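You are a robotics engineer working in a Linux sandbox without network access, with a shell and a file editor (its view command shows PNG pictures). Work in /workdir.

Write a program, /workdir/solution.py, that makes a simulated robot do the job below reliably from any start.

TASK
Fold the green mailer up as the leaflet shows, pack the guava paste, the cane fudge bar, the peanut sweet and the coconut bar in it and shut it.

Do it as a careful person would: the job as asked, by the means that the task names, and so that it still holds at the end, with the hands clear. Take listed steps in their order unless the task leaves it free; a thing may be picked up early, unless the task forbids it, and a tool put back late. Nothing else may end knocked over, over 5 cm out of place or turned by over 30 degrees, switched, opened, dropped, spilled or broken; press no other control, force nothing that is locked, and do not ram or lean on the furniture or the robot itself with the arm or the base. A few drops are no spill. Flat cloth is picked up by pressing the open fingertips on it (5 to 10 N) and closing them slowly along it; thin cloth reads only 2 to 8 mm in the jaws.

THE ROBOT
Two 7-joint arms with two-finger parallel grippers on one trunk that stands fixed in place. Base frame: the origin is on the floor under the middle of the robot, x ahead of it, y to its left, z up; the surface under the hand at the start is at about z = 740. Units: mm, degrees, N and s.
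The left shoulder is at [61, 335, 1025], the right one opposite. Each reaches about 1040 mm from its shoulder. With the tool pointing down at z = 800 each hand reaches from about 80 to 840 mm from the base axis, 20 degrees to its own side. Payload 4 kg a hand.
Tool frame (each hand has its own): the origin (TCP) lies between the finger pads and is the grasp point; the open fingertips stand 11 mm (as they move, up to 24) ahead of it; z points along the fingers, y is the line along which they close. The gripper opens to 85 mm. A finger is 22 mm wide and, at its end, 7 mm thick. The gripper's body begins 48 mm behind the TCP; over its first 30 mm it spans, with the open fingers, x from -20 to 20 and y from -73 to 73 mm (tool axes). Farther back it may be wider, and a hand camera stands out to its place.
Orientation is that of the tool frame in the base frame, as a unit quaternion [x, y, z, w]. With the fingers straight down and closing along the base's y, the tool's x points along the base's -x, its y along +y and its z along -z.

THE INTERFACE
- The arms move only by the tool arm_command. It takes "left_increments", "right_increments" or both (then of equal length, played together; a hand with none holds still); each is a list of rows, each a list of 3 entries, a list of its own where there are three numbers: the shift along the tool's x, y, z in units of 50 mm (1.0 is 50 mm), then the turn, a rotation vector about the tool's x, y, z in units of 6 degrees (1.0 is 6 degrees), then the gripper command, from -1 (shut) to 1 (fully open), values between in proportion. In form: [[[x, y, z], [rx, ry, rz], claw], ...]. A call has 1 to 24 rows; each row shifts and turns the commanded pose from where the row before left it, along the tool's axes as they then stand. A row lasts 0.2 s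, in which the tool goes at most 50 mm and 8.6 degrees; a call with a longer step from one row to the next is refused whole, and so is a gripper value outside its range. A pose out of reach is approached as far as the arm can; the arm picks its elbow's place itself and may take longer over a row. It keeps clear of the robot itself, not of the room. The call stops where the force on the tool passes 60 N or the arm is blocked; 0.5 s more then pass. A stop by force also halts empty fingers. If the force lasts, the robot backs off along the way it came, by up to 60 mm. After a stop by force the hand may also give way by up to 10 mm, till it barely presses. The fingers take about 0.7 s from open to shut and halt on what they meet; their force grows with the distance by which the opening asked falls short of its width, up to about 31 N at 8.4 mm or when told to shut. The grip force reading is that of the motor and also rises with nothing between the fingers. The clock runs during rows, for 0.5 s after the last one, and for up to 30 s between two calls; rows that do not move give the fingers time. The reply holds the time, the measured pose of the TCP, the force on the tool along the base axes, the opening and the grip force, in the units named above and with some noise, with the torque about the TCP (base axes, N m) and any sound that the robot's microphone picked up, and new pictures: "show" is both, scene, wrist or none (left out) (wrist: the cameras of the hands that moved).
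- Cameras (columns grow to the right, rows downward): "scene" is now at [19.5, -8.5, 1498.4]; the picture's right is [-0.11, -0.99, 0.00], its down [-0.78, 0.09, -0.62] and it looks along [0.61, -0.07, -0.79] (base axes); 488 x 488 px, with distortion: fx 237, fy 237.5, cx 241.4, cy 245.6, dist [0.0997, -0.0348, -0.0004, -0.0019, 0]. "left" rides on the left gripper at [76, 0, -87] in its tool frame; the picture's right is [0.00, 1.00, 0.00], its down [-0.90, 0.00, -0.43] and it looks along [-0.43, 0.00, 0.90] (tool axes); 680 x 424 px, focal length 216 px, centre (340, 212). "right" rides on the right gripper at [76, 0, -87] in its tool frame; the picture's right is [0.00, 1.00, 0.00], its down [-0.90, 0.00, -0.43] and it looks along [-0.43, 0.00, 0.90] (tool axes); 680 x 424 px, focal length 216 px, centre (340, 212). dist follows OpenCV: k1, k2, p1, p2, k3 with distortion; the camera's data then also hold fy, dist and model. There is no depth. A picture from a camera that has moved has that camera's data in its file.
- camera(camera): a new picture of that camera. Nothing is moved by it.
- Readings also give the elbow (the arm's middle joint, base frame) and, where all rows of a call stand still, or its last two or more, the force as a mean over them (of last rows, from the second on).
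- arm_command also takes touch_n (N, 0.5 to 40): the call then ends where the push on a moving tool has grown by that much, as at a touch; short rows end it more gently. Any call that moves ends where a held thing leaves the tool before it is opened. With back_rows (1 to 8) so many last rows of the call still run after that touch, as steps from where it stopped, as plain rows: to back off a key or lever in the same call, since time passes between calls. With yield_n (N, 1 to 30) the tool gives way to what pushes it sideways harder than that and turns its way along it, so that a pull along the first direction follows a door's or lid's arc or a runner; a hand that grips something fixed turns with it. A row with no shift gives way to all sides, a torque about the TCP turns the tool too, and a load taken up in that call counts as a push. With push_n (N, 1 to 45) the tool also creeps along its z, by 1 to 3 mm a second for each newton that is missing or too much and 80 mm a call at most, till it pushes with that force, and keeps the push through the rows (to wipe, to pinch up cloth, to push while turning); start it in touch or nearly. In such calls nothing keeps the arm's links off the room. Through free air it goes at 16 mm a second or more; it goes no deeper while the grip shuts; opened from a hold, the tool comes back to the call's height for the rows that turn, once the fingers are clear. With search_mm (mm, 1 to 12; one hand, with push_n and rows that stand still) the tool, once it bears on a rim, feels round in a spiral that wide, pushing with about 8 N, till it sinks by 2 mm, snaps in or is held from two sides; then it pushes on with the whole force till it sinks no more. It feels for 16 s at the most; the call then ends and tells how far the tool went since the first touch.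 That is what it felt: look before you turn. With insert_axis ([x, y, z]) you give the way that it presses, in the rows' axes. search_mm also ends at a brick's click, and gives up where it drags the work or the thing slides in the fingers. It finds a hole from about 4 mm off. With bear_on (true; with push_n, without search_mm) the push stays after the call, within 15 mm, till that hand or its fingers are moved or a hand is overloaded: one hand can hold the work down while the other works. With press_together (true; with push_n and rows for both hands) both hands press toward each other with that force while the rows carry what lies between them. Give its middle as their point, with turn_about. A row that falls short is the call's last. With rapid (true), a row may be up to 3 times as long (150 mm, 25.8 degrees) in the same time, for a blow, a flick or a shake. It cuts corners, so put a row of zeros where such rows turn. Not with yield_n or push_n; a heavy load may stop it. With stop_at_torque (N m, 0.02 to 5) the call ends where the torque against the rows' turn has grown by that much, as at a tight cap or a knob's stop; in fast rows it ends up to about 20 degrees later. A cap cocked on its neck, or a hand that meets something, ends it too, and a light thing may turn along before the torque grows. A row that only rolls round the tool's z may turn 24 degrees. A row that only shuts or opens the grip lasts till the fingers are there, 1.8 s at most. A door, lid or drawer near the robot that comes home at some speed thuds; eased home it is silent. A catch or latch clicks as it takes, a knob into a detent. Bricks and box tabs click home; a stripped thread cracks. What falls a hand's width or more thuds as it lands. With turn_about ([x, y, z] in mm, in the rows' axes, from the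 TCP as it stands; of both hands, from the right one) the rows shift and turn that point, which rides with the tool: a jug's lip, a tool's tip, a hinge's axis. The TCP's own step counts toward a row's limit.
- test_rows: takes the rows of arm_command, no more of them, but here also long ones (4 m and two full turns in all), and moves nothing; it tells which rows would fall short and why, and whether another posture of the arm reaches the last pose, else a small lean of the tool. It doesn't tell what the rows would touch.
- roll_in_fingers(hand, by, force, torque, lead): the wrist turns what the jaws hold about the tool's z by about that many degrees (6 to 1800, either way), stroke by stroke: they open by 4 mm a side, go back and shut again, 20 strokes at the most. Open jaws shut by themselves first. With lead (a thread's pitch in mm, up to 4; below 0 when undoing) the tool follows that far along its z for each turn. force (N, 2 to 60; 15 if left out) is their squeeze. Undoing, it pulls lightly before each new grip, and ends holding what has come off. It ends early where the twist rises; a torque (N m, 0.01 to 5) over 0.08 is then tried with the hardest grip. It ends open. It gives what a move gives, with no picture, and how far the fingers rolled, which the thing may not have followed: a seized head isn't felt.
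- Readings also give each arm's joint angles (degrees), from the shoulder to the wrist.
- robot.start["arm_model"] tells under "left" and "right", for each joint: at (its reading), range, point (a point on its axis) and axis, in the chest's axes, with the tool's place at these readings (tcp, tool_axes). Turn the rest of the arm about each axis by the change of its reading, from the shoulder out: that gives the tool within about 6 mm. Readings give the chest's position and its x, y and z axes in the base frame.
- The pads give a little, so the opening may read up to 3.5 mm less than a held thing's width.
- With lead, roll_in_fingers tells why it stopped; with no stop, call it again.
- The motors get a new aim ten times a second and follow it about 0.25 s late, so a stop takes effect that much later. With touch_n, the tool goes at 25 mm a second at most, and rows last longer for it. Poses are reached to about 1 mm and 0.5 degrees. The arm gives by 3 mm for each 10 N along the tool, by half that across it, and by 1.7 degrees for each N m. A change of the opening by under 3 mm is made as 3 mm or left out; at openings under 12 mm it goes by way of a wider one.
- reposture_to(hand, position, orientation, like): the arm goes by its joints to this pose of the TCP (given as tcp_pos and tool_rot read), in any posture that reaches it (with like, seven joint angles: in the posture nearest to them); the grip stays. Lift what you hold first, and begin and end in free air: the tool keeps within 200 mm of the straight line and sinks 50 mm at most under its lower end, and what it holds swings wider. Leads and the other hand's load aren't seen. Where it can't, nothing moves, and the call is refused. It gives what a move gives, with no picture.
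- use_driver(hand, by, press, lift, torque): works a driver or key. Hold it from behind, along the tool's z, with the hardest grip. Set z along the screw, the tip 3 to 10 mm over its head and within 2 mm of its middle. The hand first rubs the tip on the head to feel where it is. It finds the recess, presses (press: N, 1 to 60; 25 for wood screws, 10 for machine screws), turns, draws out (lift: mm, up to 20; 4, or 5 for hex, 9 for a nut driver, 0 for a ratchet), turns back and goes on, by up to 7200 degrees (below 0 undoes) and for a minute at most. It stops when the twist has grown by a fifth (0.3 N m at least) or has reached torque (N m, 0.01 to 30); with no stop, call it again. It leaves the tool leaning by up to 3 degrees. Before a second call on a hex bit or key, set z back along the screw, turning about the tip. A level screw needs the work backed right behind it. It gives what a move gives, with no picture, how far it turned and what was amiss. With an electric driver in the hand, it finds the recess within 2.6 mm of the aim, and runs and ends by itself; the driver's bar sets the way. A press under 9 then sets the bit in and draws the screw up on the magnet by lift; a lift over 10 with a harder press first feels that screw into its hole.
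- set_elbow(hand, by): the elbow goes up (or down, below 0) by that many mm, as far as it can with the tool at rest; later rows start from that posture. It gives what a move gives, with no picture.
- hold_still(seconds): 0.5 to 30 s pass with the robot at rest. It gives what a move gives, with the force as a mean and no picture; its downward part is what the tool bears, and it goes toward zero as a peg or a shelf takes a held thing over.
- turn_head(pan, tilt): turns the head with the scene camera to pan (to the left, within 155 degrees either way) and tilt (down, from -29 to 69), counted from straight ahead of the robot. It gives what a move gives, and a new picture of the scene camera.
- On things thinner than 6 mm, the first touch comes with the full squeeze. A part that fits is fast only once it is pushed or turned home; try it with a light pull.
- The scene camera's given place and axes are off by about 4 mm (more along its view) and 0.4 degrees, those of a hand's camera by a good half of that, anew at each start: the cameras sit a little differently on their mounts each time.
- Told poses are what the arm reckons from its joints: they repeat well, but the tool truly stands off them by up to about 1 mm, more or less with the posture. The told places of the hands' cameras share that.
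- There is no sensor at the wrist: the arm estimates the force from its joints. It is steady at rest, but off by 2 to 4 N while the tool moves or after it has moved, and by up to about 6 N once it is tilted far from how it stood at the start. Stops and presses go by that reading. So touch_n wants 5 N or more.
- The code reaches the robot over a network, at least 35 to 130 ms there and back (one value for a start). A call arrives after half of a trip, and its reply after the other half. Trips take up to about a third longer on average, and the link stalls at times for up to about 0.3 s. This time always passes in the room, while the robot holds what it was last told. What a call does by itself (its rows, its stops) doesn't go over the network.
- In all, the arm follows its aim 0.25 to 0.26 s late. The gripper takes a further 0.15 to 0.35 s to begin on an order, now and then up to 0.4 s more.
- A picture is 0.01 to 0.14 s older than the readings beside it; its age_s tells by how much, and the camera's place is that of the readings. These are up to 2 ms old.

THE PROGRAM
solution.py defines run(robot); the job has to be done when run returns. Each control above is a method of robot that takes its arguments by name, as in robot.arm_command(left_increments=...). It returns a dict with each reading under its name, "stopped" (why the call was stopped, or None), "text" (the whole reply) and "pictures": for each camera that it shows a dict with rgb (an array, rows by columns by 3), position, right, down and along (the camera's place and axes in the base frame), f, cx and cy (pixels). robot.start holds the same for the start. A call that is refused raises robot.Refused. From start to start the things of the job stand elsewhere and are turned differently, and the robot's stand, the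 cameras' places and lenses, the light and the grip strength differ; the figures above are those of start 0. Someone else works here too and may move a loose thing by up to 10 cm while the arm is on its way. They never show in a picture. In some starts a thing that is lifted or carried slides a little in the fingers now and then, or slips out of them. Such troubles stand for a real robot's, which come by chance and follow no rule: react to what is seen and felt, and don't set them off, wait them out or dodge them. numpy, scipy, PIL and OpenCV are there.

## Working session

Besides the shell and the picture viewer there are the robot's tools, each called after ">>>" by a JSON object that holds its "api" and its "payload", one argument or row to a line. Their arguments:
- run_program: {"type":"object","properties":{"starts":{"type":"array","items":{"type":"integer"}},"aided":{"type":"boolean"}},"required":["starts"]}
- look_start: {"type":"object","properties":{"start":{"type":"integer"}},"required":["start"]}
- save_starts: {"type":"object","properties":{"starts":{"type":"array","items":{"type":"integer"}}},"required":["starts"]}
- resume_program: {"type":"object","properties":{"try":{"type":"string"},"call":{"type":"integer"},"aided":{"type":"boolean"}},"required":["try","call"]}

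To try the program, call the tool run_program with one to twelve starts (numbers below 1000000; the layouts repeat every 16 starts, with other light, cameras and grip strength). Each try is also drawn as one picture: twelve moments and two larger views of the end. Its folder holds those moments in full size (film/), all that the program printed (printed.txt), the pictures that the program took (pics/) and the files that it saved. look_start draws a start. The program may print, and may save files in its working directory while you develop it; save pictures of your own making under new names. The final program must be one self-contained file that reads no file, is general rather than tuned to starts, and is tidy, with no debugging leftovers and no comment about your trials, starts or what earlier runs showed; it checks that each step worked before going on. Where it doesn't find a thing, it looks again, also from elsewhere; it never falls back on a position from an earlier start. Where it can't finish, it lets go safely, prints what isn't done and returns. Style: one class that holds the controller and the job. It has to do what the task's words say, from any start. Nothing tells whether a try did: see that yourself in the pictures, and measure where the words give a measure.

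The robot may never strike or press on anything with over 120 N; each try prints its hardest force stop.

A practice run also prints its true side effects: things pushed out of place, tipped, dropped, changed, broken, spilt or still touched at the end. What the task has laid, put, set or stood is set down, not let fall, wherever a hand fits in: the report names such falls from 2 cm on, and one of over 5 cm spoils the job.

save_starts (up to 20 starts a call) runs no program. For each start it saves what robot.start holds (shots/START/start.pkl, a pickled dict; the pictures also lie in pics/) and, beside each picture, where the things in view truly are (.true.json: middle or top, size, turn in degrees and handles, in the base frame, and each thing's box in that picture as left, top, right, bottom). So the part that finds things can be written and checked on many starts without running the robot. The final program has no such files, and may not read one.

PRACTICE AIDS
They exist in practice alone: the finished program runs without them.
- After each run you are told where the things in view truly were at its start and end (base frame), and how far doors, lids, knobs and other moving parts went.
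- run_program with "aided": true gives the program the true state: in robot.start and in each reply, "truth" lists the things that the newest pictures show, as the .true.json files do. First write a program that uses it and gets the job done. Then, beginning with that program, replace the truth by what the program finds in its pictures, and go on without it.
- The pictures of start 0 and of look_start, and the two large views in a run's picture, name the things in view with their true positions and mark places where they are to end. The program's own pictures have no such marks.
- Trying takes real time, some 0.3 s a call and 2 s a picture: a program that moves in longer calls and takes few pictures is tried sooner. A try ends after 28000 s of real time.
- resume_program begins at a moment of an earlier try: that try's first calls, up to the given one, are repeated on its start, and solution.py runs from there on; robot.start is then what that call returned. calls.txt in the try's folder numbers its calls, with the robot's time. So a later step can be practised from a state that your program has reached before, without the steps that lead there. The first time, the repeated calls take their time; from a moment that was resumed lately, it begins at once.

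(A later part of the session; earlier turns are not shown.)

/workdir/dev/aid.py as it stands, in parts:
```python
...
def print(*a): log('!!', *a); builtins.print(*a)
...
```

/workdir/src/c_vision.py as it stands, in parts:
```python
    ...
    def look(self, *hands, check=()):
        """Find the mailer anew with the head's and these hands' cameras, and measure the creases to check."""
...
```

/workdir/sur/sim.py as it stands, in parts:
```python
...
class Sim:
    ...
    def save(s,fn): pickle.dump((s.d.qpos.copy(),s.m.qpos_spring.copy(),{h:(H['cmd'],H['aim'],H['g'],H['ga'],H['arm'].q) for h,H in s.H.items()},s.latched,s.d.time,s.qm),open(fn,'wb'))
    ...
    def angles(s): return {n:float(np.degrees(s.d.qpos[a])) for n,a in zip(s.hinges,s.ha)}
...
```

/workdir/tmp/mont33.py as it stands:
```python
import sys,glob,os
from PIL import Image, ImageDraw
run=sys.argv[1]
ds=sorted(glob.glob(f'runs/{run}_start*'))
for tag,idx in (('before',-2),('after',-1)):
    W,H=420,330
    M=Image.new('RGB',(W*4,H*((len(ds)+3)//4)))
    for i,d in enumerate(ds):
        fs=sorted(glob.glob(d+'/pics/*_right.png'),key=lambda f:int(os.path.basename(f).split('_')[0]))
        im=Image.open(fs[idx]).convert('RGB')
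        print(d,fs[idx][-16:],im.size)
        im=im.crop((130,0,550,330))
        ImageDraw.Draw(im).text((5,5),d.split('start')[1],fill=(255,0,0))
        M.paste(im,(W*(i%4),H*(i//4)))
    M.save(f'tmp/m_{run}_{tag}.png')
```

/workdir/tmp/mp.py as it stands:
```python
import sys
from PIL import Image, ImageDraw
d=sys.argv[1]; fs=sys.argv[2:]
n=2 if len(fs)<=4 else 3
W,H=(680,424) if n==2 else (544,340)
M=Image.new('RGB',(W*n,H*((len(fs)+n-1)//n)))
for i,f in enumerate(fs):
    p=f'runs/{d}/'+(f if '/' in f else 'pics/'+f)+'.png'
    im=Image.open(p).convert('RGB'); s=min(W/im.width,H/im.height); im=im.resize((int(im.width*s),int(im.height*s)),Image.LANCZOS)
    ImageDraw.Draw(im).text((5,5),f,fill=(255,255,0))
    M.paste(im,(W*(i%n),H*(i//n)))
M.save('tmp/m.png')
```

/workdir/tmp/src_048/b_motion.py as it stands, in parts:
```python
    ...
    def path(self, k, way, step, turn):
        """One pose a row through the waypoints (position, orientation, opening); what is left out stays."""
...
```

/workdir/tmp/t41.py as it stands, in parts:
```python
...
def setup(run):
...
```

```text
truly, parts that move: green mailer tuck flap turns from 90 (shut) to 0 (open) degrees: -0 at the start, -0 to 113.6 on the way, 88 at the end; green mailer left lid wing turns from 90 (shut) to 0 (open) degrees: 0 at the start, -0.3 to 92.1 on the way, 88.9 at the end; green mailer lid turns from 90 (shut) to 0 (open) degrees: -0 at the start, -10 to 91.5 on the way, 91.5 at the end; green mailer left front ear turns from 90 (shut) to 0 (open) degrees: -0 at the start, -27.9 to 170.9 on the way, 89.5 at the end; green mailer right lid wing turns from 90 (shut) to 0 (open) degrees: 0 at the start, 0 to 93.5 on the way, 88.9 at the end; green mailer left back ear turns from 90 (shut)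 to 0 (open) degrees: 0 at the start, -27.3 to 168.5 on the way, 89.5 at the end; green mailer back wall turns from 90 (shut) to 0 (open) degrees: -0 at the start, -0.4 to 146.1 on the way, 91 at the end; green mailer front wall turns from 90 (shut) to 0 (open) degrees: 0 at the start, -3.1 to 146.6 on the way, 89.3 at the end
The mailer is folded, packed and shut.

start 161: the program ran to its end; ended at 758 s after 422 calls; force stops 0; side effects: none; picture: runs/049_start161/film.png
truly, at the start (base frame, mm): green mailer middle [523.0, 14.0, 741.0], turned -86.0 degrees; guava paste middle [560.0, 278.0, 750.0], turned 100.0 degrees; green mailer inside top [527.0, 14.0, 743.0], turned -86.0 degrees; cane fudge bar middle [724.0, 351.0, 750.0], turned 107.0 degrees; peanut sweet middle [515.0, -383.0, 749.0], turned 11.0 degrees; coconut bar middle [612.0, -312.0, 749.0], turned -70.0 degrees; green mailer left inner wall middle [509.0, 200.0, 741.0], turned to 0.0 degrees (shut 90.0, open 0.0); green mailer left wall top middle [511.0, 168.0, 741.0], turned to 0.0 degrees (shut 90.0, open 0.0); green mailer left outer wall middle [514.0, 136.0, 741.0], turned to -0.0 degrees (shut 90.0, open 0.0); green mailer left front ear middle [433.0, 121.0, 741.0], turned to -0.0 degrees (shut 90.0, open 0.0); green mailer left back ear middle [596.0, 133.0, 741.0], turned to 0.0 degrees (shut 90.0, open 0.0); green mailer right front ear middle [450.0, -106.0, 741.0], turned to -0.0 degrees (shut 90.0, open 0.0); green mailer left lid wing middle [680.0, 129.0, 741.0], turned to 0.0 degrees (shut 90.0, open 0.0); green mailer right inner wall middle [537.0, -172.0, 741.0], turned to 0.0 degrees (shut 90.0, open 0.0); green mailer right wall top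 middle [535.0, -141.0, 741.0], turned to 0.0 degrees (shut 90.0, open 0.0); green mailer front wall middle [440.0, 8.0, 741.0], turned to 0.0 degrees (shut 90.0, open 0.0)
truly, at the end (base frame, mm): green mailer right wall top middle [590.0, -92.0, 799.0], turned to 93.8 degrees (shut 90.0, open 0.0); green mailer left wall top middle [588.0, 89.0, 800.0], turned to 88.3 degrees (shut 90.0, open 0.0); green mailer right outer wall middle [590.0, -95.0, 771.0], turned to 89.5 degrees (shut 90.0, open 0.0); green mailer right lid wing middle [592.0, -84.0, 778.0], turned to 88.8 degrees (shut 90.0, open 0.0); green mailer left outer wall middle [588.0, 92.0, 771.0], turned to 89.5 degrees (shut 90.0, open 0.0); green mailer left lid wing middle [590.0, 81.0, 778.0], turned to 88.8 degrees (shut 90.0, open 0.0); green mailer right inner wall middle [590.0, -88.0, 771.0], turned to 85.5 degrees (shut 90.0, open 0.0); green mailer right front ear middle [559.0, -92.0, 770.0], turned to 89.5 degrees (shut 90.0, open 0.0); green mailer left inner wall middle [588.0, 85.0, 771.0], turned to 91.0 degrees (shut 90.0, open 0.0); green mailer lid middle [591.0, -2.0, 799.0], turned to 91.5 degrees (shut 90.0, open 0.0); green mailer tuck flap middle [539.0, -2.0, 773.0], turned to 87.8 degrees (shut 90.0, open 0.0); green mailer back wall middle [643.0, -1.0, 771.0], turned to 89.1 degrees (shut 90.0, open 0.0); green mailer front wall middle [534.0, -2.0, 770.0], turned to 88.9 degrees (shut 90.0, open 0.0); clothes brush middle [560.0, -620.0, 755.0], turned -82.0 degrees
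truly, parts that move: green mailer left inner wall turns from 90 (shut) to 0 (open) degrees: 0 at the start, 0 to 108.4 on the way, 91 at the end; green mailer left wall top turns from 90 (shut) to 0 (open) degrees: 0 at the start, 0 to 97.1 on the way, 88.3 at the end; green mailer left outer wall turns from 90 (shut) to 0 (open) degrees: -0 at the start, -0 to 90.5 on the way, 89.5 at the end; green mailer left front ear turns from 90 (shut) to 0 (open) degrees: -0 at the start, -25.6 to 171.5 on the way, 89.5 at the end; green mailer left back ear turns from 90 (shut) to 0 (open) degrees: 0 at the start, -27.9 to 168.8 on the way, 89.4 at the end; green mailer right front ear turns from 90 (shut) to 0 (open) degrees: -0 at the start, -25.6 to 172 on the way, 89.5 at the end; green mailer left lid wing turns from 90 (shut) to 0 (open) degrees: 0 at the start, -0.5 to 92.7 on the way, 88.8 at the end; green mailer right inner wall turns from 90 (shut) to 0 (open) degrees: 0 at the start, 0 to 106.7 on the way, 85.5 at the end
Trouble in shutting the lid: the lid does not go home
Trouble in clearing the hands: a pose is out of reach
The mailer is folded, packed and shut.

start 162: the program ran to its end; ended at 672 s after 382 calls; force stops 0; side effects: none; picture: runs/049_start162/film.png
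truly, at the start (base frame, mm): green mailer middle [568.0, 10.0, 741.0], turned -103.0 degrees; guava paste middle [513.0, 286.0, 750.0], turned 119.0 degrees; green mailer inside top [572.0, 9.0, 743.0], turned -103.0 degrees; cane fudge bar middle [716.0, 413.0, 750.0], turned -156.0 degrees; peanut sweet middle [746.0, -202.0, 749.0], turned -146.0 degrees; coconut bar middle [655.0, -416.0, 749.0], turned -84.0 degrees; green mailer right inner wall middle [526.0, -172.0, 741.0], turned to 0.0 degrees (shut 90.0, open 0.0); green mailer right wall top middle [533.0, -141.0, 741.0], turned to 0.0 degrees (shut 90.0, open 0.0); green mailer right outer wall middle [541.0, -109.0, 741.0], turned to -0.0 degrees (shut 90.0, open 0.0); green mailer left front ear middle [515.0, 139.0, 741.0], turned to -0.0 degrees (shut 90.0, open 0.0); green mailer right front ear middle [463.0, -82.0, 741.0], turned to -0.0 degrees (shut 90.0, open 0.0); green mailer right back ear middle [622.0, -119.0, 741.0], turned to 0.0 degrees (shut 90.0, open 0.0); green mailer front wall middle [488.0, 29.0, 741.0], turned to 0.0 degrees (shut 90.0, open 0.0); green mailer left outer wall middle [596.0, 130.0, 741.0], turned to -0.0 degrees (shut 90.0, open 0.0); green mailer left wall top middle [603.0, 161.0, 741.0], turned to 0.0 degrees (shut 90.0, open 0.0); green mailer left inner wall middle [611.0, 192.0, 741.0], turned to 0.0 degrees (shut 90.0, open 0.0)
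truly, at the end (base frame, mm): green mailer left wall top middle [590.0, 87.0, 799.0], turned to 93.0 degrees (shut 90.0, open 0.0); green mailer right wall top middle [597.0, -93.0, 799.0], turned to 91.4 degrees (shut 90.0, open 0.0); green mailer left outer wall middle [590.0, 90.0, 771.0], turned to 89.5 degrees (shut 90.0, open 0.0); green mailer right outer wall middle [598.0, -97.0, 771.0], turned to 89.5 degrees (shut 90.0, open 0.0); green mailer left lid wing middle [591.0, 79.0, 776.0], turned to 88.9 degrees (shut 90.0, open 0.0); green mailer right lid wing middle [598.0, -86.0, 776.0], turned to 88.9 degrees (shut 90.0, open 0.0); green mailer right inner wall middle [597.0, -90.0, 771.0], turned to 87.9 degrees (shut 90.0, open 0.0); green mailer left inner wall middle [590.0, 83.0, 771.0], turned to 86.3 degrees (shut 90.0, open 0.0); green mailer lid middle [594.0, -3.0, 797.0], turned to 91.5 degrees (shut 90.0, open 0.0); green mailer back wall middle [647.0, -1.0, 771.0], turned to 91.0 degrees (shut 90.0, open 0.0); green mailer front wall middle [540.0, -5.0, 770.0], turned to 89.3 degrees (shut 90.0, open 0.0); green mailer tuck flap middle [543.0, -5.0, 769.0], turned to 88.0 degrees (shut 90.0, open 0.0); clothes brush middle [560.0, -620.0, 755.0], turned -82.0 degrees
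truly, parts that move: green mailer right inner wall turns from 90 (shut) to 0 (open) degrees: 0 at the start, 0 to 107.6 on the way, 87.9 at the end; green mailer right wall top turns from 90 (shut) to 0 (open) degrees: 0 at the start, 0 to 98.5 on the way, 91.4 at the end; green mailer right outer wall turns from 90 (shut) to 0 (open) degrees: -0 at the start, -0 to 90.5 on the way, 89.5 at the end; green mailer left front ear turns from 90 (shut) to 0 (open) degrees: -0 at the start, -25.3 to 170.7 on the way, 89.5 at the end; green mailer right front ear turns from 90 (shut) to 0 (open) degrees: -0 at the start, -25.3 to 171.3 on the way, 89.5 at the end; green mailer right back ear turns from 90 (shut) to 0 (open) degrees: 0 at the start, -27.9 to 169 on the way, 89.5 at the end; green mailer front wall turns from 90 (shut) to 0 (open) degrees: 0 at the start, -2.8 to 145.4 on the way, 89.3 at the end; green mailer left outer wall turns from 90 (shut) to 0 (open) degrees: -0 at the start, -0 to 90.5 on the way, 89.5 at the end
The mailer is folded, packed and shut.

start 163: the program ran to its end; ended at 695 s after 398 calls; force stops 0; side effects: none; picture: runs/049_start163/film.png
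truly, at the start (base frame, mm): green mailer middle [543.0, -52.0, 741.0], turned -80.0 degrees; guava paste middle [770.0, 221.0, 750.0], turned -34.0 degrees; green mailer inside top [547.0, -51.0, 743.0], turned -80.0 degrees; cane fudge bar middle [482.0, 336.0, 750.0], turned -71.0 degrees; peanut sweet middle [728.0, -284.0, 749.0], turned -154.0 degrees; coconut bar middle [591.0, -328.0, 749.0], turned -46.0 degrees; green mailer right front ear middle [483.0, -178.0, 741.0], turned to -0.0 degrees (shut 90.0, open 0.0); green mailer right inner wall middle [576.0, -236.0, 741.0], turned to 0.0 degrees (shut 90.0, open 0.0); green mailer right wall top middle [570.0, -204.0, 741.0], turned to 0.0 degrees (shut 90.0, open 0.0); green mailer right outer wall middle [565.0, -173.0, 741.0], turned to -0.0 degrees (shut 90.0, open 0.0); green mailer left inner wall middle [510.0, 132.0, 741.0], turned to 0.0 degrees (shut 90.0, open 0.0); green mailer left wall top middle [516.0, 101.0, 741.0], turned to 0.0 degrees (shut 90.0, open 0.0); green mailer left front ear middle [442.0, 46.0, 741.0], turned to -0.0 degrees (shut 90.0, open 0.0); green mailer left outer wall middle [521.0, 69.0, 741.0], turned to -0.0 degrees (shut 90.0, open 0.0); green mailer front wall middle [461.0, -67.0, 741.0], turned to 0.0 degrees (shut 90.0, open 0.0); green mailer right back ear middle [643.0, -149.0, 741.0], turned to 0.0 degrees (shut 90.0, open 0.0)
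truly, at the end (base frame, mm): green mailer right wall top middle [595.0, -89.0, 800.0], turned to 90.4 degrees (shut 90.0, open 0.0); green mailer left wall top middle [589.0, 92.0, 800.0], turned to 87.0 degrees (shut 90.0, open 0.0); green mailer right outer wall middle [595.0, -92.0, 771.0], turned to 89.5 degrees (shut 90.0, open 0.0); green mailer left outer wall middle [589.0, 95.0, 771.0], turned to 89.5 degrees (shut 90.0, open 0.0); green mailer right lid wing middle [595.0, -81.0, 776.0], turned to 88.9 degrees (shut 90.0, open 0.0); green mailer left lid wing middle [590.0, 84.0, 776.0], turned to 88.9 degrees (shut 90.0, open 0.0); green mailer left inner wall middle [589.0, 88.0, 771.0], turned to 92.3 degrees (shut 90.0, open 0.0); green mailer right inner wall middle [595.0, -85.0, 771.0], turned to 88.9 degrees (shut 90.0, open 0.0); green mailer lid middle [593.0, 1.0, 797.0], turned to 91.5 degrees (shut 90.0, open 0.0); green mailer back wall middle [645.0, 3.0, 771.0], turned to 91.0 degrees (shut 90.0, open 0.0); green mailer front wall middle [538.0, 0.0, 770.0], turned to 89.3 degrees (shut 90.0, open 0.0); green mailer tuck flap middle [541.0, 0.0, 769.0], turned to 88.0 degrees (shut 90.0, open 0.0)
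truly, parts that move: green mailer right front ear turns from 90 (shut) to 0 (open) degrees: -0 at the start, -26.7 to 170.1 on the way, 89.5 at the end; green mailer right inner wall turns from 90 (shut) to 0 (open) degrees: 0 at the start, 0 to 108.4 on the way, 88.9 at the end; green mailer right wall top turns from 90 (shut) to 0 (open) degrees: 0 at the start, 0 to 99.2 on the way, 90.4 at the end; green mailer right outer wall turns from 90 (shut) to 0 (open) degrees: -0 at the start, -0 to 90.4 on the way, 89.5 at the end; green mailer left inner wall turns from 90 (shut) to 0 (open) degrees: 0 at the start, 0 to 108.6 on the way, 92.3 at the end; green mailer left wall top turns from 90 (shut) to 0 (open) degrees: 0 at the start, 0 to 94.4 on the way, 87 at the end; green mailer left front ear turns from 90 (shut) to 0 (open) degrees: -0 at the start, -26.7 to 171.3 on the way, 89.5 at the end; green mailer left outer wall turns from 90 (shut) to 0 (open) degrees: -0 at the start, -0 to 90.5 on the way, 89.5 at the end
The mailer is folded, packed and shut.

start 164: the program ran to its end; ended at 634 s after 349 calls; force stops 0; side effects: none; picture: runs/049_start164/film.png
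truly, at the start (base frame, mm): green mailer middle [541.0, -27.0, 741.0], turned -94.0 degrees; guava paste middle [527.0, 384.0, 750.0], turned -169.0 degrees; green mailer inside top [545.0, -27.0, 743.0], turned -94.0 degrees; cane fudge bar middle [697.0, 335.0, 750.0], turned 157.0 degrees; peanut sweet middle [769.0, -223.0, 749.0], turned -179.0 degrees; coconut bar middle [585.0, -348.0, 749.0], turned 168.0 degrees; green mailer right inner wall middle [528.0, -213.0, 741.0], turned to 0.0 degrees (shut 90.0, open 0.0); green mailer right wall top middle [530.0, -182.0, 741.0], turned to 0.0 degrees (shut 90.0, open 0.0); green mailer right outer wall middle [532.0, -149.0, 741.0], turned to -0.0 degrees (shut 90.0, open 0.0); green mailer right front ear middle [452.0, -135.0, 741.0], turned to -0.0 degrees (shut 90.0, open 0.0); green mailer left inner wall middle [553.0, 159.0, 741.0], turned to 0.0 degrees (shut 90.0, open 0.0); green mailer right back ear middle [615.0, -146.0, 741.0], turned to 0.0 degrees (shut 90.0, open 0.0); green mailer left wall top middle [551.0, 127.0, 741.0], turned to 0.0 degrees (shut 90.0, open 0.0); green mailer left front ear middle [467.0, 92.0, 741.0], turned to -0.0 degrees (shut 90.0, open 0.0); green mailer left outer wall middle [549.0, 95.0, 741.0], turned to -0.0 degrees (shut 90.0, open 0.0); green mailer front wall middle [458.0, -22.0, 741.0], turned to 0.0 degrees (shut 90.0, open 0.0)
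truly, at the end (base frame, mm): green mailer left wall top middle [593.0, 89.0, 799.0], turned to 92.9 degrees (shut 90.0, open 0.0); green mailer right wall top middle [597.0, -91.0, 799.0], turned to 93.3 degrees (shut 90.0, open 0.0); green mailer left outer wall middle [593.0, 93.0, 771.0], turned to 89.5 degrees (shut 90.0, open 0.0); green mailer right outer wall middle [597.0, -94.0, 771.0], turned to 89.5 degrees (shut 90.0, open 0.0); green mailer left lid wing middle [594.0, 81.0, 776.0], turned to 88.9 degrees (shut 90.0, open 0.0); green mailer right lid wing middle [598.0, -83.0, 776.0], turned to 88.9 degrees (shut 90.0, open 0.0); green mailer left inner wall middle [593.0, 85.0, 771.0], turned to 86.4 degrees (shut 90.0, open 0.0); green mailer right inner wall middle [597.0, -87.0, 771.0], turned to 86.0 degrees (shut 90.0, open 0.0); green mailer lid middle [595.0, -1.0, 797.0], turned to 91.5 degrees (shut 90.0, open 0.0); green mailer back wall middle [648.0, 0.0, 771.0], turned to 91.0 degrees (shut 90.0, open 0.0); green mailer front wall middle [540.0, -2.0, 770.0], turned to 89.3 degrees (shut 90.0, open 0.0); green mailer tuck flap middle [543.0, -2.0, 769.0], turned to 88.0 degrees (shut 90.0, open 0.0); clothes brush middle [560.0, -620.0, 755.0], turned -82.0 degrees
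truly, parts that move: green mailer right inner wall turns from 90 (shut) to 0 (open) degrees: 0 at the start, 0 to 109.5 on the way, 86 at the end; green mailer right wall top turns from 90 (shut) to 0 (open) degrees: 0 at the start, 0 to 99.2 on the way, 93.3 at the end; green mailer right outer wall turns from 90 (shut) to 0 (open) degrees: -0 at the start, -0 to 90.4 on the way, 89.5 at the end; green mailer right front ear turns from 90 (shut) to 0 (open) degrees: -0 at the start, -27.9 to 170.9 on the way, 89.5 at the end; green mailer left inner wall turns from 90 (shut) to 0 (open) degrees: 0 at the start, 0 to 108.7 on the way, 86.4 at the end; green mailer right back ear turns from 90 (shut) to 0 (open) degrees: 0 at the start, -27.9 to 170.1 on the way, 89.5 at the end; green mailer left wall top turns from 90 (shut) to 0 (open) degrees: 0 at the start, 0 to 97.8 on the way, 92.9 at the end; green mailer left front ear turns from 90 (shut) to 0 (open) degrees: -0 at the start, -27.9 to 172 on the way, 89.5 at the end
The mailer is folded, packed and shut.

start 165: the program ran to its end; ended at 720 s after 435 calls; force stops 0; side effects: none; picture: runs/049_start165/film.png
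truly, at the start (base frame, mm): green mailer middle [559.0, -18.0, 741.0], turned -108.0 degrees; guava paste middle [643.0, 394.0, 750.0], turned -101.0 degrees; green mailer inside top [563.0, -19.0, 743.0], turned -108.0 degrees; cane fudge bar middle [817.0, 178.0, 750.0], turned -113.0 degrees; peanut sweet middle [481.0, -312.0, 749.0], turned -47.0 degrees; coconut bar middle [742.0, -303.0, 749.0], turned 82.0 degrees; green mailer right inner wall middle [500.0, -195.0, 741.0], turned to 0.0 degrees (shut 90.0, open 0.0); green mailer right wall top middle [510.0, -165.0, 741.0], turned to 0.0 degrees (shut 90.0, open 0.0); green mailer right outer wall middle [520.0, -134.0, 741.0], turned to -0.0 degrees (shut 90.0, open 0.0); green mailer left front ear middle [517.0, 116.0, 741.0], turned to -0.0 degrees (shut 90.0, open 0.0); green mailer right back ear middle [600.0, -152.0, 741.0], turned to 0.0 degrees (shut 90.0, open 0.0); green mailer right front ear middle [445.0, -100.0, 741.0], turned to -0.0 degrees (shut 90.0, open 0.0); green mailer left inner wall middle [618.0, 159.0, 741.0], turned to 0.0 degrees (shut 90.0, open 0.0); green mailer left wall top middle [608.0, 129.0, 741.0], turned to 0.0 degrees (shut 90.0, open 0.0); green mailer left outer wall middle [598.0, 98.0, 741.0], turned to -0.0 degrees (shut 90.0, open 0.0); green mailer right lid wing middle [683.0, -168.0, 741.0], turned to 0.0 degrees (shut 90.0, open 0.0)
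truly, at the end (base frame, mm): green mailer right wall top middle [597.0, -92.0, 799.0], turned to 93.7 degrees (shut 90.0, open 0.0); green mailer left wall top middle [594.0, 89.0, 800.0], turned to 86.8 degrees (shut 90.0, open 0.0); green mailer right outer wall middle [597.0, -95.0, 771.0], turned to 89.5 degrees (shut 90.0, open 0.0); green mailer left outer wall middle [594.0, 92.0, 771.0], turned to 89.5 degrees (shut 90.0, open 0.0); green mailer right lid wing middle [598.0, -84.0, 776.0], turned to 88.9 degrees (shut 90.0, open 0.0); green mailer left lid wing middle [595.0, 81.0, 776.0], turned to 88.9 degrees (shut 90.0, open 0.0); green mailer right inner wall middle [597.0, -88.0, 771.0], turned to 85.6 degrees (shut 90.0, open 0.0); green mailer left inner wall middle [594.0, 85.0, 771.0], turned to 92.5 degrees (shut 90.0, open 0.0); green mailer lid middle [596.0, -1.0, 797.0], turned to 91.5 degrees (shut 90.0, open 0.0); green mailer back wall middle [649.0, 0.0, 771.0], turned to 91.0 degrees (shut 90.0, open 0.0); green mailer front wall middle [541.0, -2.0, 770.0], turned to 89.3 degrees (shut 90.0, open 0.0); green mailer tuck flap middle [544.0, -2.0, 769.0], turned to 88.0 degrees (shut 90.0, open 0.0); leaflet middle [930.0, -94.0, 873.0], turned -86.0 degrees; clothes brush middle [560.0, -620.0, 755.0], turned -82.0 degrees
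truly, parts that move: green mailer right inner wall turns from 90 (shut) to 0 (open) degrees: 0 at the start, 0 to 109 on the way, 85.6 at the end; green mailer right wall top turns from 90 (shut) to 0 (open) degrees: 0 at the start, 0 to 99.3 on the way, 93.7 at the end; green mailer right outer wall turns from 90 (shut) to 0 (open) degrees: -0 at the start, -0 to 90.4 on the way, 89.5 at the end; green mailer left front ear turns from 90 (shut) to 0 (open) degrees: -0 at the start, -25.4 to 172 on the way, 89.5 at the end; green mailer right back ear turns from 90 (shut) to 0 (open) degrees: 0 at the start, -27.9 to 167.7 on the way, 89.5 at the end; green mailer right front ear turns from 90 (shut) to 0 (open) degrees: -0 at the start, -25.4 to 172 on the way, 89.5 at the end; green mailer left inner wall turns from 90 (shut) to 0 (open) degrees: 0 at the start, 0 to 109.5 on the way, 92.5 at the end; green mailer left wall top turns from 90 (shut) to 0 (open) degrees: 0 at the start, 0 to 96.9 on the way, 86.8 at the end
The mailer is folded, packed and shut.

start 166: the program ran to its end; ended at 756 s after 482 calls; force stops 0; side effects: none; picture: runs/049_start166/film.png
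truly, at the start (base frame, mm): green mailer middle [649.0, -67.0, 741.0], turned 57.0 degrees; guava paste middle [517.0, 295.0, 750.0], turned 157.0 degrees; green mailer inside top [646.0, -64.0, 743.0], turned 57.0 degrees; cane fudge bar middle [653.0, 260.0, 750.0], turned 170.0 degrees; peanut sweet middle [700.0, -321.0, 749.0], turned -152.0 degrees; coconut bar middle [478.0, -285.0, 749.0], turned 4.0 degrees; green mailer right lid wing middle [566.0, 110.0, 741.0], turned to 0.0 degrees (shut 90.0, open 0.0); green mailer left inner wall middle [548.0, -223.0, 741.0], turned to 0.0 degrees (shut 90.0, open 0.0); green mailer left wall top middle [565.0, -197.0, 741.0], turned to 0.0 degrees (shut 90.0, open 0.0); green mailer tuck flap middle [446.0, 65.0, 741.0], turned to -0.0 degrees (shut 90.0, open 0.0); green mailer lid middle [511.0, 23.0, 741.0], turned to -0.0 degrees (shut 90.0, open 0.0); green mailer left outer wall middle [582.0, -169.0, 741.0], turned to -0.0 degrees (shut 90.0, open 0.0); green mailer left back ear middle [519.0, -118.0, 741.0], turned to 0.0 degrees (shut 90.0, open 0.0); green mailer right back ear middle [642.0, 73.0, 741.0], turned to 0.0 degrees (shut 90.0, open 0.0); green mailer left front ear middle [656.0, -206.0, 741.0], turned to -0.0 degrees (shut 90.0, open 0.0); green mailer back wall middle [579.0, -21.0, 741.0], turned to -0.0 degrees (shut 90.0, open 0.0)
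truly, at the end (base frame, mm): green mailer left wall top middle [590.0, 89.0, 800.0], turned to 89.7 degrees (shut 90.0, open 0.0); green mailer right wall top middle [595.0, -92.0, 799.0], turned to 93.1 degrees (shut 90.0, open 0.0); green mailer left outer wall middle [590.0, 92.0, 771.0], turned to 89.5 degrees (shut 90.0, open 0.0); green mailer right outer wall middle [595.0, -95.0, 771.0], turned to 89.5 degrees (shut 90.0, open 0.0); green mailer left lid wing middle [591.0, 81.0, 776.0], turned to 88.9 degrees (shut 90.0, open 0.0); green mailer right lid wing middle [596.0, -84.0, 776.0], turned to 88.9 degrees (shut 90.0, open 0.0); green mailer left inner wall middle [590.0, 85.0, 771.0], turned to 89.6 degrees (shut 90.0, open 0.0); green mailer right inner wall middle [595.0, -88.0, 771.0], turned to 86.2 degrees (shut 90.0, open 0.0); green mailer lid middle [593.0, -2.0, 797.0], turned to 91.5 degrees (shut 90.0, open 0.0); green mailer back wall middle [646.0, 0.0, 771.0], turned to 91.0 degrees (shut 90.0, open 0.0); green mailer front wall middle [538.0, -3.0, 770.0], turned to 89.3 degrees (shut 90.0, open 0.0); green mailer tuck flap middle [541.0, -3.0, 769.0], turned to 88.0 degrees (shut 90.0, open 0.0); leaflet middle [953.0, -98.0, 873.0], turned -92.0 degrees; clothes brush middle [560.0, -620.0, 755.0], turned -82.0 degrees
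truly, parts that move: green mailer right lid wing turns from 90 (shut) to 0 (open) degrees: 0 at the start, 0 to 92.8 on the way, 88.9 at the end; green mailer left inner wall turns from 90 (shut) to 0 (open) degrees: 0 at the start, 0 to 109.2 on the way, 89.6 at the end; green mailer left wall top turns from 90 (shut) to 0 (open) degrees: 0 at the start, 0 to 94.4 on the way, 89.7 at the end; green mailer tuck flap turns from 90 (shut) to 0 (open) degrees: -0 at the start, -0 to 112.1 on the way, 88 at the end; green mailer lid turns from 90 (shut) to 0 (open) degrees: -0 at the start, -10.2 to 91.5 on the way, 91.5 at the end; green mailer left outer wall turns from 90 (shut) to 0 (open) degrees: -0 at the start, -0 to 90.5 on the way, 89.5 at the end; green mailer left back ear turns from 90 (shut) to 0 (open) degrees: 0 at the start, -26.9 to 170.9 on the way, 89.5 at the end; green mailer right back ear turns from 90 (shut) to 0 (open) degrees: 0 at the start, -26.9 to 169.5 on the way, 89.5 at the end
The mailer is folded, packed and shut.
```

```bash
cd /workdir; cp solution.py tmp/solution_049.py; rm -rf tmp/src_049; cp -r src tmp/src_049; python3 tmp/mont33.py 049 >/dev/null; ls runs/049_start161/pics/*.png | xargs -n1 basename | tail -50 | tr '\n' ' '; tail -100 runs/049_start161/calls.txt | awk '{printf "%s %s %s; ", $1,$2,substr($4,1,4)}'
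```

```text
181_scene.png 182_left.png 193_scene.png 194_left.png 205_scene.png 206_left.png 218_scene.png 219_left.png 245_scene.png 246_right.png 273_scene.png 274_right.png 275_left.png 279_scene.png 280_right.png 283_left.png 285_left.png 290_scene.png 291_right.png 299_left.png 304_scene.png 305_right.png 309_left.png 311_left.png 317_scene.png 318_right.png 326_left.png 331_scene.png 332_left.png 335_right.png 337_right.png 342_scene.png 343_left.png 351_right.png 356_scene.png 357_left.png 360_right.png 362_right.png 367_scene.png 368_left.png 376_right.png 379_scene.png 380_right.png 381_left.png 431_scene.png 432_right.png 433_left.png 451_scene.png 452_right.png 453_left.png 323 546.7 arm_; 324 547.9 arm_; 325 547.9 came; 326 548.0 came; 327 549.6 arm_; 328 553.2 arm_; 329 553.3 came; 330 554.8 arm_; 331 554.8 came; 332 556.1 arm_; 333 559.3 arm_; 334 560.7 arm_; 335 564.4 arm_; 336 564.5 came; 337 564.5 came; 338 566.0 arm_; 339 567.0 arm_; 340 568.3 arm_; 341 569.3 arm_; 342 570.4 arm_; 343 572.0 arm_; 344 573.4 arm_; 345 573.4 came; 346 575.2 arm_; 347 576.5 arm_; 348 576.6 came; 349 576.6 came; 350 576.7 came; 351 578.4 arm_; 352 584.3 repo; 353 590.3 repo; 354 592.0 arm_; 355 595.2 arm_; 356 599.0 arm_; 357 603.3 arm_; 358 605.1 arm_; 359 606.3 arm_; 360 610.2 arm_; 361 614.2 arm_; 362 616.1 arm_; 363 617.3 arm_; 364 623.3 arm_; 365 624.9 arm_; 366 630.2 arm_; 367 635.6 arm_; 368 637.1 arm_; 369 640.9 arm_; 370 642.6 arm_; 371 643.6 arm_; 372 647.2 arm_; 373 650.6 arm_; 374 651.7 arm_; 375 653.2 arm_; 376 655.4 arm_; 377 657.5 arm_; 378 659.0 arm_; 379 662.1 arm_; 380 663.5 arm_; 381 664.4 arm_; 382 667.6 arm_; 383 669.0 arm_; 384 670.2 arm_; 385 673.5 arm_; 386 674.9 arm_; 387 675.8 arm_; 388 679.0 arm_; 389 680.3 arm_; 390 681.9 arm_; 391 682.6 arm_; 392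 684.4 arm_; 393 686.0 arm_; 394 686.7 arm_; 395 688.5 arm_; 396 692.9 arm_; 397 693.0 came; 398 693.0 came; 399 693.1 came; 400 695.6 arm_; 401 707.7 repo; 402 713.3 repo; 403 715.6 arm_; 404 718.8 arm_; 405 720.1 arm_; 406 721.1 arm_; 407 724.2 arm_; 408 725.6 arm_; 409 726.8 arm_; 410 729.9 arm_; 411 731.3 arm_; 412 734.0 arm_; 413 739.8 repo; 414 746.2 repo; 415 748.3 arm_; 416 748.3 came; 417 748.4 came; 418 748.5 came; 419 751.0 arm_; 420 754.1 arm_; 421 755.5 arm_; 422 758.2 arm_; 
```

View /workdir/tmp/m_049_before.png

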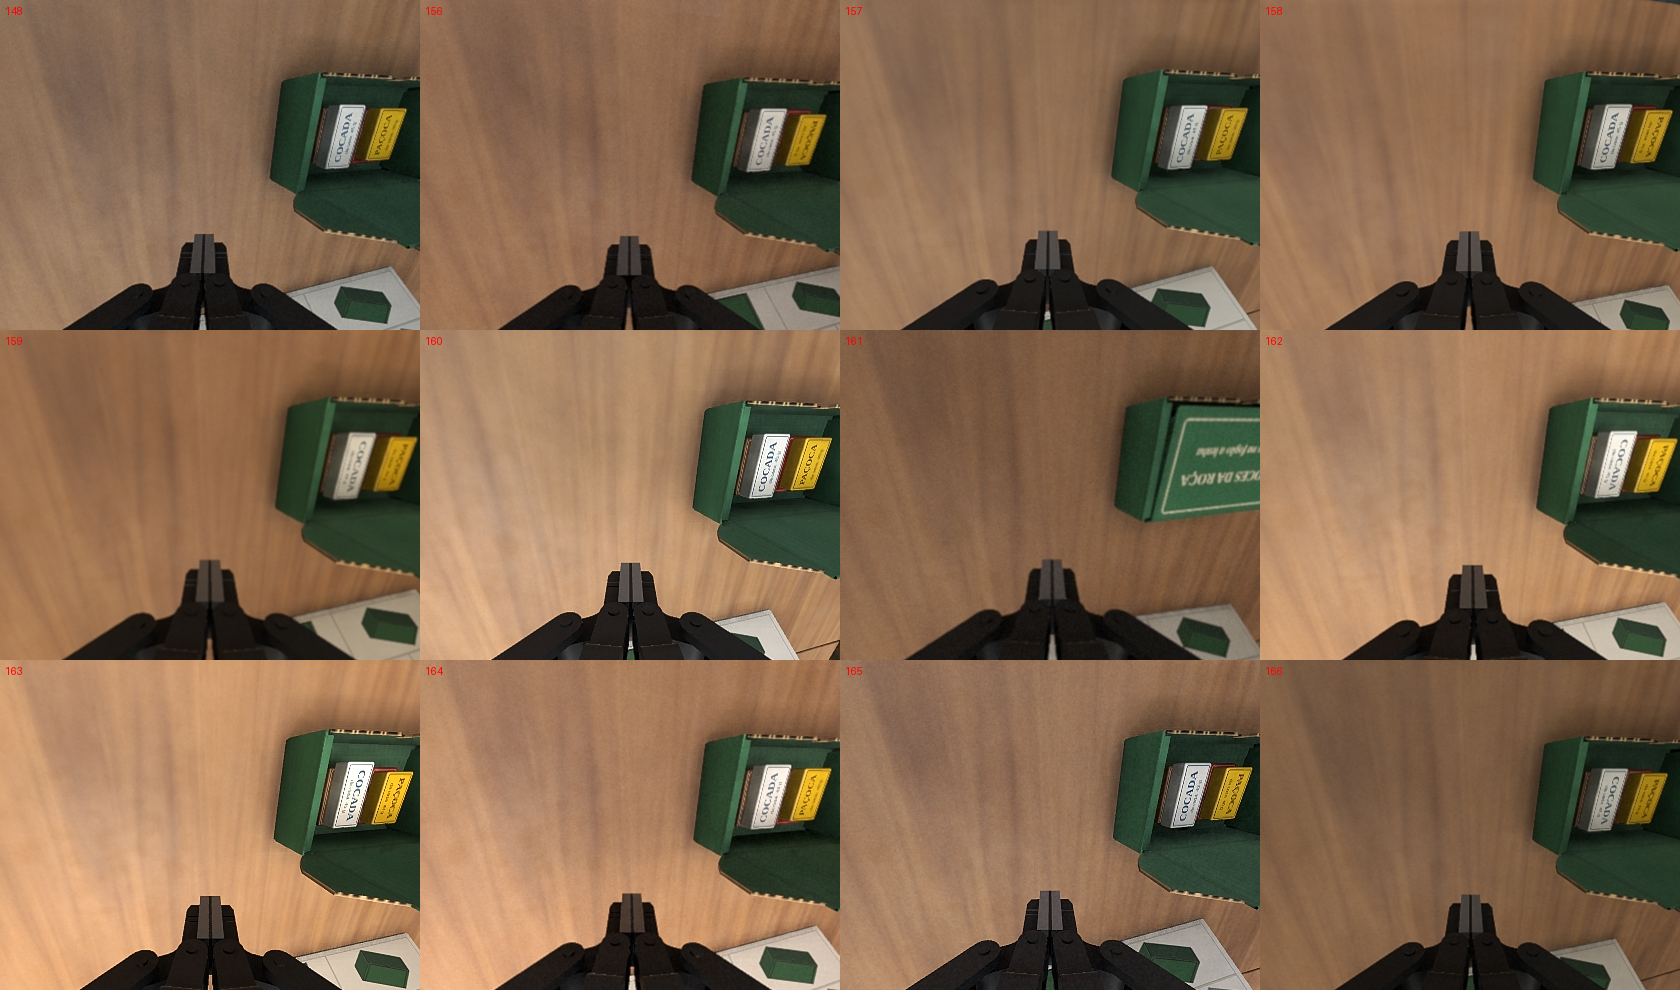

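```bash
cd /workdir && python3 tmp/mp.py 049_start161 380_right 381_left 432_right 433_left 452_right 453_left; ls runs/049_start161/film runs/049_start161
```

```text
runs/049_start161:
calls.txt
film
film.png
pics
printed.txt
solution.py

runs/049_start161/film:
00_0s.png
01_39s.png
02_85s.png
03_120s.png
04_162s.png
05_268s.png
06_371s.png
07_444s.png
08_517s.png
09_564s.png
10_679s.png
11_758s.png
```

View /workdir/tmp/m.png

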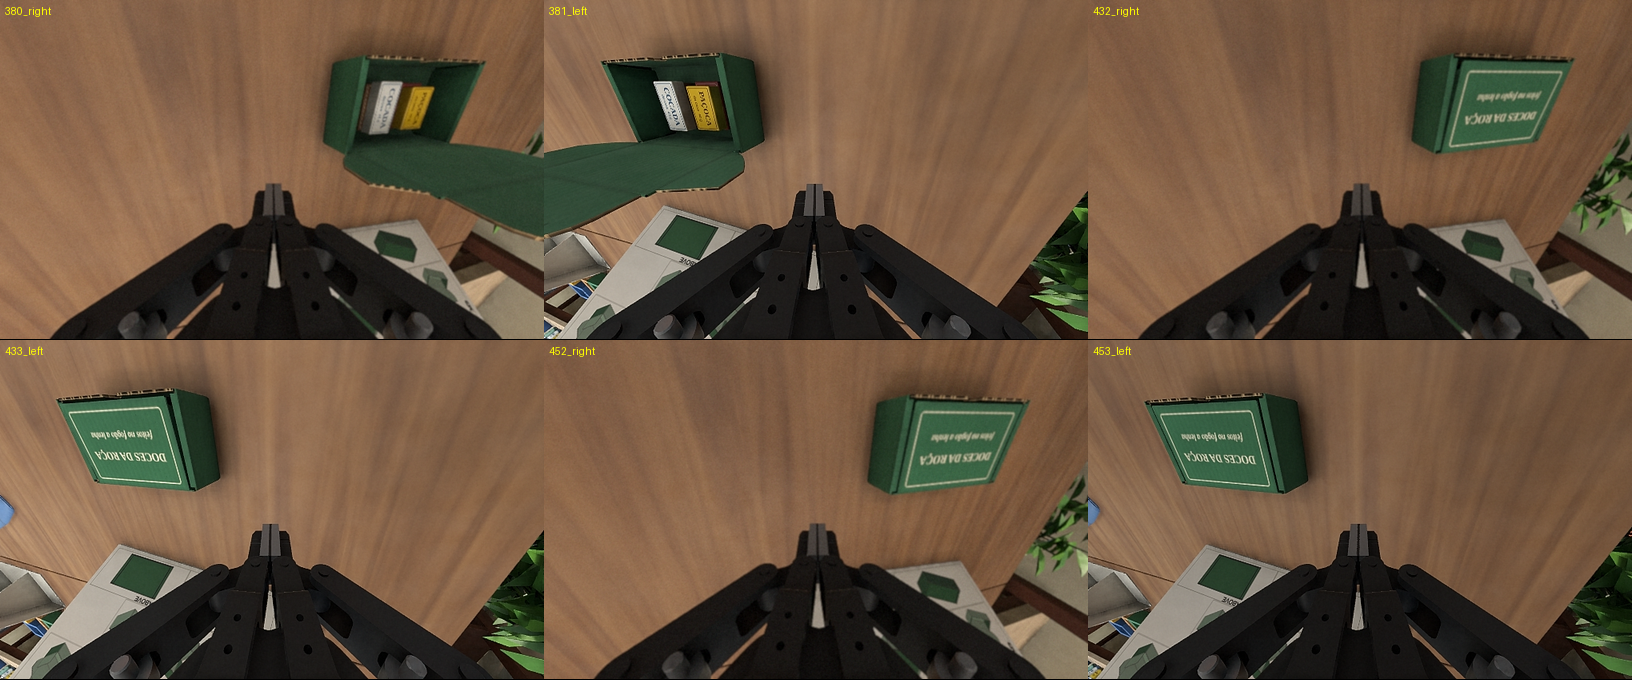

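```bash
cd /workdir && cat mk.sh; sed -n 1,200p dev/aid.py; cat tmp/p.py | head -60
```

```text
#!/bin/bash
cd /workdir; cat src/[a-e]_*.py "$@" > solution.py


# ======================================================================== development harness (not in the final program)
import os, sys, pickle, builtins, json, traceback
START = int(os.getcwd().split('start')[-1].split('_')[0])
def log(*a):
    with open('log.txt', 'a') as f: builtins.print(*a, file=f)
def print(*a): log('!!', *a); builtins.print(*a)
def short(n): return n if isinstance(n, str) else 'LR'[n[1] > 0] + ''.join(w[:3] for w in n[0].split())
TRUE = {'front wall': 'front', 'back wall': 'back', 'lid': 'lid', 'tuck flap': 'tuck'}
for k_, h_ in HANDS.items():
    TRUE.update({f'{h_} front ear': ('front ear', k_), f'{h_} back ear': ('back ear', k_), f'{h_} outer wall': ('outer', k_), f'{h_} wall top': ('top', k_), f'{h_} inner wall': ('inner', k_), f'{h_} lid wing': ('wing', k_)})
class Spy:
    def __init__(s, robot): s.r = robot; s.start = robot.start; s.Refused = robot.Refused; s.n = 0; s.truth = {}
    def __getattr__(s, name):
        def call(**kw):
            out = getattr(s.r, name)(**kw); s.n += 1
            for t in out.get('truth') or []: s.truth[t['name']] = t
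            if name != 'camera':
                for l in out['text'].split('\n'):
                    if l and not l.startswith(('left_', 'right_', 'time_s', 'chest', 'head', 'left joints', 'right joints')): log('    >>', l)
                with open('joints.txt', 'a') as f: builtins.print(json.dumps([s.job.where()] + [[out[h + '_tcp_pos'], out[h + '_tool_rot'], out[h + '_joint angles']] for h in ('left', 'right')]), file=f)
            return out
        return call
class Dev(Job):
    KEEP = ('aim', 'grip', 'mount', 'mount_certainty', 'box', 'angles', 'sweets', 'packed', 'piles', 'edge', 'clicks', 'table_views')
    def __init__(s, robot):
        spy = Spy(robot); spy.job = s; super().__init__(spy); s.sur = type(robot).__name__ == 'Sim'; s.raw = robot; s.nlook = 0; s.n0 = 0; s.first = 0; s.last = 99; s.shots = []
    def where(s):
        f = sys._getframe(1)
        while f and (f.f_code.co_name in ('call', 'where', 'move', 'move_both', 'wait', 'reposture', 'look', '<genexpr>', 'picture', 'watch', 'sight', 'travel', 'carry', '<listcomp>')): f = f.f_back
        return f'{f.f_code.co_name}:{f.f_lineno}'
    def move_both(s, ways, *a, **kw):
        try: return super().move_both(ways, *a, **kw)
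        finally:
            L = s.state; o = []; f = lambda v: ','.join(f'{x:.0f}' for x in v); A = s.axes().T
            for k in ways:
                h = HANDS[k]; p, R = s.pose(k); e = A @ (p - s.aim[k][0]); F = A @ L[h + '_force']; an = np.linalg.norm(Rotation.from_matrix(R @ s.aim[k][1].T).as_rotvec(degrees=True))
                t = (f' e={f(e)} F={f(F)}' if np.abs(e).max() > 2.6 or np.abs(F).max() > 5.5 else '') + (f' a={an:.0f}' if an > 2.5 else '') + (f" w={L[h + '_gripper_width']}/{L[h + '_gripper_force']:.0f}N" if abs(s.width(k) - s.grip[k]) > 1.1 else '')
                if t: o.append(h[0].upper() + t)
            log(f"[{s.where()}] {L['time_s']}", *o)
    def picture(s, camera):
        r = s.robot.camera(camera=camera); s.shots.append((camera, r['pictures'][camera])); return s.view(camera, r['pictures'][camera])
    def dump(s, tag, **more):
        if not s.sur: pickle.dump(dict(tag=tag, t=s.state['time_s'], shots=s.shots, truth=dict(s.robot.truth), mount=s.mount, after=(s.box, dict(s.angles)), **more), open(f'look{s.nlook:02}.pkl', 'wb'))
        s.nlook += 1; s.shots = []
    def compare(s, tag, check=()):
        T = s.robot.truth; b = T.get('green mailer'); o = [f'{s.box[0]:.1f},{s.box[1]:.1f},{s.box[2]:.1f}']
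        if b: o.append(f"err {s.box[0] - b['centre'][0]:.1f},{s.box[1] - b['centre'][1]:.1f},{wrap(s.box[2] - b['yaw']):.1f}" + (f" tilt {b['tilt']}" if b['tilt'] > .5 else ''))
        for n, key in TRUE.items():
            t = T.get('green mailer ' + n); mine = s.angles[key]
            if t and (abs(t['now'] - mine) > (4 if isinstance(key, str) else 17) or key in check) or not t and not b and (key in check or key in ('front', 'back')): o.append(f"{short(key)}={mine:.0f}" + (f"/{t['now']:.0f}" if t else ''))
        if s.shots: o.append('gw %.2f,%.3f' % tuple(s.cover([s.view(*x) for x in s.shots], [s.box])[:, 0]))
        log(f'  {tag}#{s.nlook}', *o)
    def look(s, *hands, check=()):
        s.robot.truth = {}; s.shots = []; before = (s.box, dict(s.angles))
        try: return super().look(*hands, check=check)
        finally: s.compare('look ' + s.where().split(':')[0], check); s.dump('look', before=before, check=check)
    def survey(s):
        try: super().survey()
        finally: s.compare('survey'); log('   edge', np.round(s.edge, 3) if s.edge is not None else None, *[np.round(m, 1).tolist() for m in s.mount.values()]); s.dump('survey')
    def sight(s, views, name, centre, span, floor=0.):
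        best = max((s.spot(v, name, centre, span, floor) for v in views), key=lambda m: m[0]); t = s.robot.truth.get(name); p = best[1]
        if s.sur: return np.array([*t['centre'][:2], t['yaw']], float) if (np.abs(np.array(t['centre'][:2]) - centre) <= span).all() else None
        spot = s.spot; s.spot = lambda *a: best
        try: out = super().sight(views[:1], name, centre, span, floor)
        finally: del s.spot
        log(f'  sight#{s.nlook}', name[:5], f'{best[0]:.2f}', 'NONE' if out is None else '', '' if p is None else f'{p[0]:.0f},{p[1]:.0f},{p[2]:.0f}' + (f" err {p[0] - t['centre'][0]:.1f},{p[1] - t['centre'][1]:.1f},{wrap(p[2] - t['yaw'], 180):.0f} z{t['centre'][2]:.0f}" if t else ''))
        if len(views) == 1: s.dump('sight', name=name, args=(centre, span, floor))
        return out
    def attempt(s, what, step):
        i = [w for w, _ in s.steps()].index(what)
        if i < s.first: return True
        if i > s.last: return False
        log(f"== step {i} {what} call {s.n0 + s.robot.n} t={s.state['time_s']}")
        pickle.dump(({k: getattr(s, k, None) for k in s.KEEP}, s.n0 + s.robot.n), open(f'step{i}.pkl', 'wb'))
        if s.sur: s.raw.save(f'sim{i}.pkl')
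        ok = super().attempt(what, step)
        if s.sur: s.raw.snap(what[-22:])
        return ok
    def withdraw(s):
        log('   TRUE', *[f"{short(TRUE[t['name'][13:]])}={t['now']:.0f}" if 'now' in t else f"{t['name'][:5]}{t['centre']}{t['yaw']}" for c in CAMERAS for t in s.robot.camera(camera=c).get('truth') or [] if 'centre' in t or 'now' in t][:22])
        if GIVE_UP: raise SystemExit
        super().withdraw()
    def resume(s, folder, i):
        kept, s.n0 = pickle.load(open(f'/workdir/{folder}/step{i}.pkl', 'rb')); s.__dict__.update(kept); s.first = i
        log('resumed', [np.round(s.pose(k)[0] - s.aim[k][0], 1).tolist() for k in HANDS])
GIVE_UP = False
def run(robot):
    j = Dev(robot)
    try: plan(j)
    except SystemExit: pass
    except Exception: log(traceback.format_exc()); raise
def plan(j): j.work()
def plan(j):
    move, done = j.move, set()
    F = {125: {'guava paste': (-126, -15, 32), 'peanut sweet': (33, -3, 72)},
         132: {'cane fudge bar': (-32, -3, 72), 'coconut bar': (166, -20, 32)}}[START]
    def faulty(k, *way, **o):
        f = sys._getframe(1)
        if f.f_code.co_name == 'carry':
            L = f.f_locals; name = sys._getframe(2).f_locals['name']
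            if name in F and name not in done and L['height'] == 72 and (abs(L['u']) < 40) == (F[name][2] == 72):
                done.add(name); u, v, h = F[name]; log('   FORCED DROP', name, F[name])
                move(k, j.grasp(L['place'](u, v), L['lean'], h, L['size']), loaded=True); move(k, (None, None, L['size'] + 7), rest=3); return False
        return move(k, *way, **o)
    j.move = faulty
    j.work()
```

```bash
cd /workdir && cat > tmp/t49.py <<'EOF'
import sys; sys.path.insert(0,'tmp')
from t41 import *
r,J,groups,pic=setup('049_start161')
J.box=np.array([592,0,-90.]); J.packed=[1]
J.angles.update({n:90 for n in J.angles if n!='base'}); J.angles.update(dict.fromkeys(S.LID,0))
for g,shut in zip(groups[-3:],(0,1,1)):
    if shut: J.angles.update(dict.fromkeys(S.LID,90))
    r.m=g; J.look(1,-1,check=S.LID); print(g['scene'],J.box.round(1),{k:round(float(J.angles[k]),1) for k in ('front','back',*S.LID)})
M=[]
for n in ('432_right','433_left','452_right','453_left'):
    im=pic(n)['rgb']; im=im[50:210,390:630] if 'right' in n else im[40:200,50:290]
    M.append(cv2.resize(np.clip(im*1.4,0,255).astype(np.uint8),None,fx=3,fy=3,interpolation=cv2.INTER_CUBIC))
Image.fromarray(np.vstack([np.hstack(M[:2]),np.hstack(M[2:])])).save('tmp/m.png')
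EOF
python3 tmp/t49.py
```

```text
379_scene [ 5.906e+02 -2.000e-01 -9.040e+01] {'front': 91.4, 'back': 89.7, 'lid': -0.0, 'tuck': 0.0, ('wing', 1): 8.0, ('wing', -1): 0.6}
431_scene [588.2  -0.7 -89.5] {'front': 91.7, 'back': 87.3, 'lid': 88.8, 'tuck': 90.0, ('wing', 1): 90.0, ('wing', -1): 90.0}
451_scene [588.5  -1.4 -89.3] {'front': 91.7, 'back': 88.0, 'lid': 88.2, 'tuck': 90.0, ('wing', 1): 90.0, ('wing', -1): 90.0}
```

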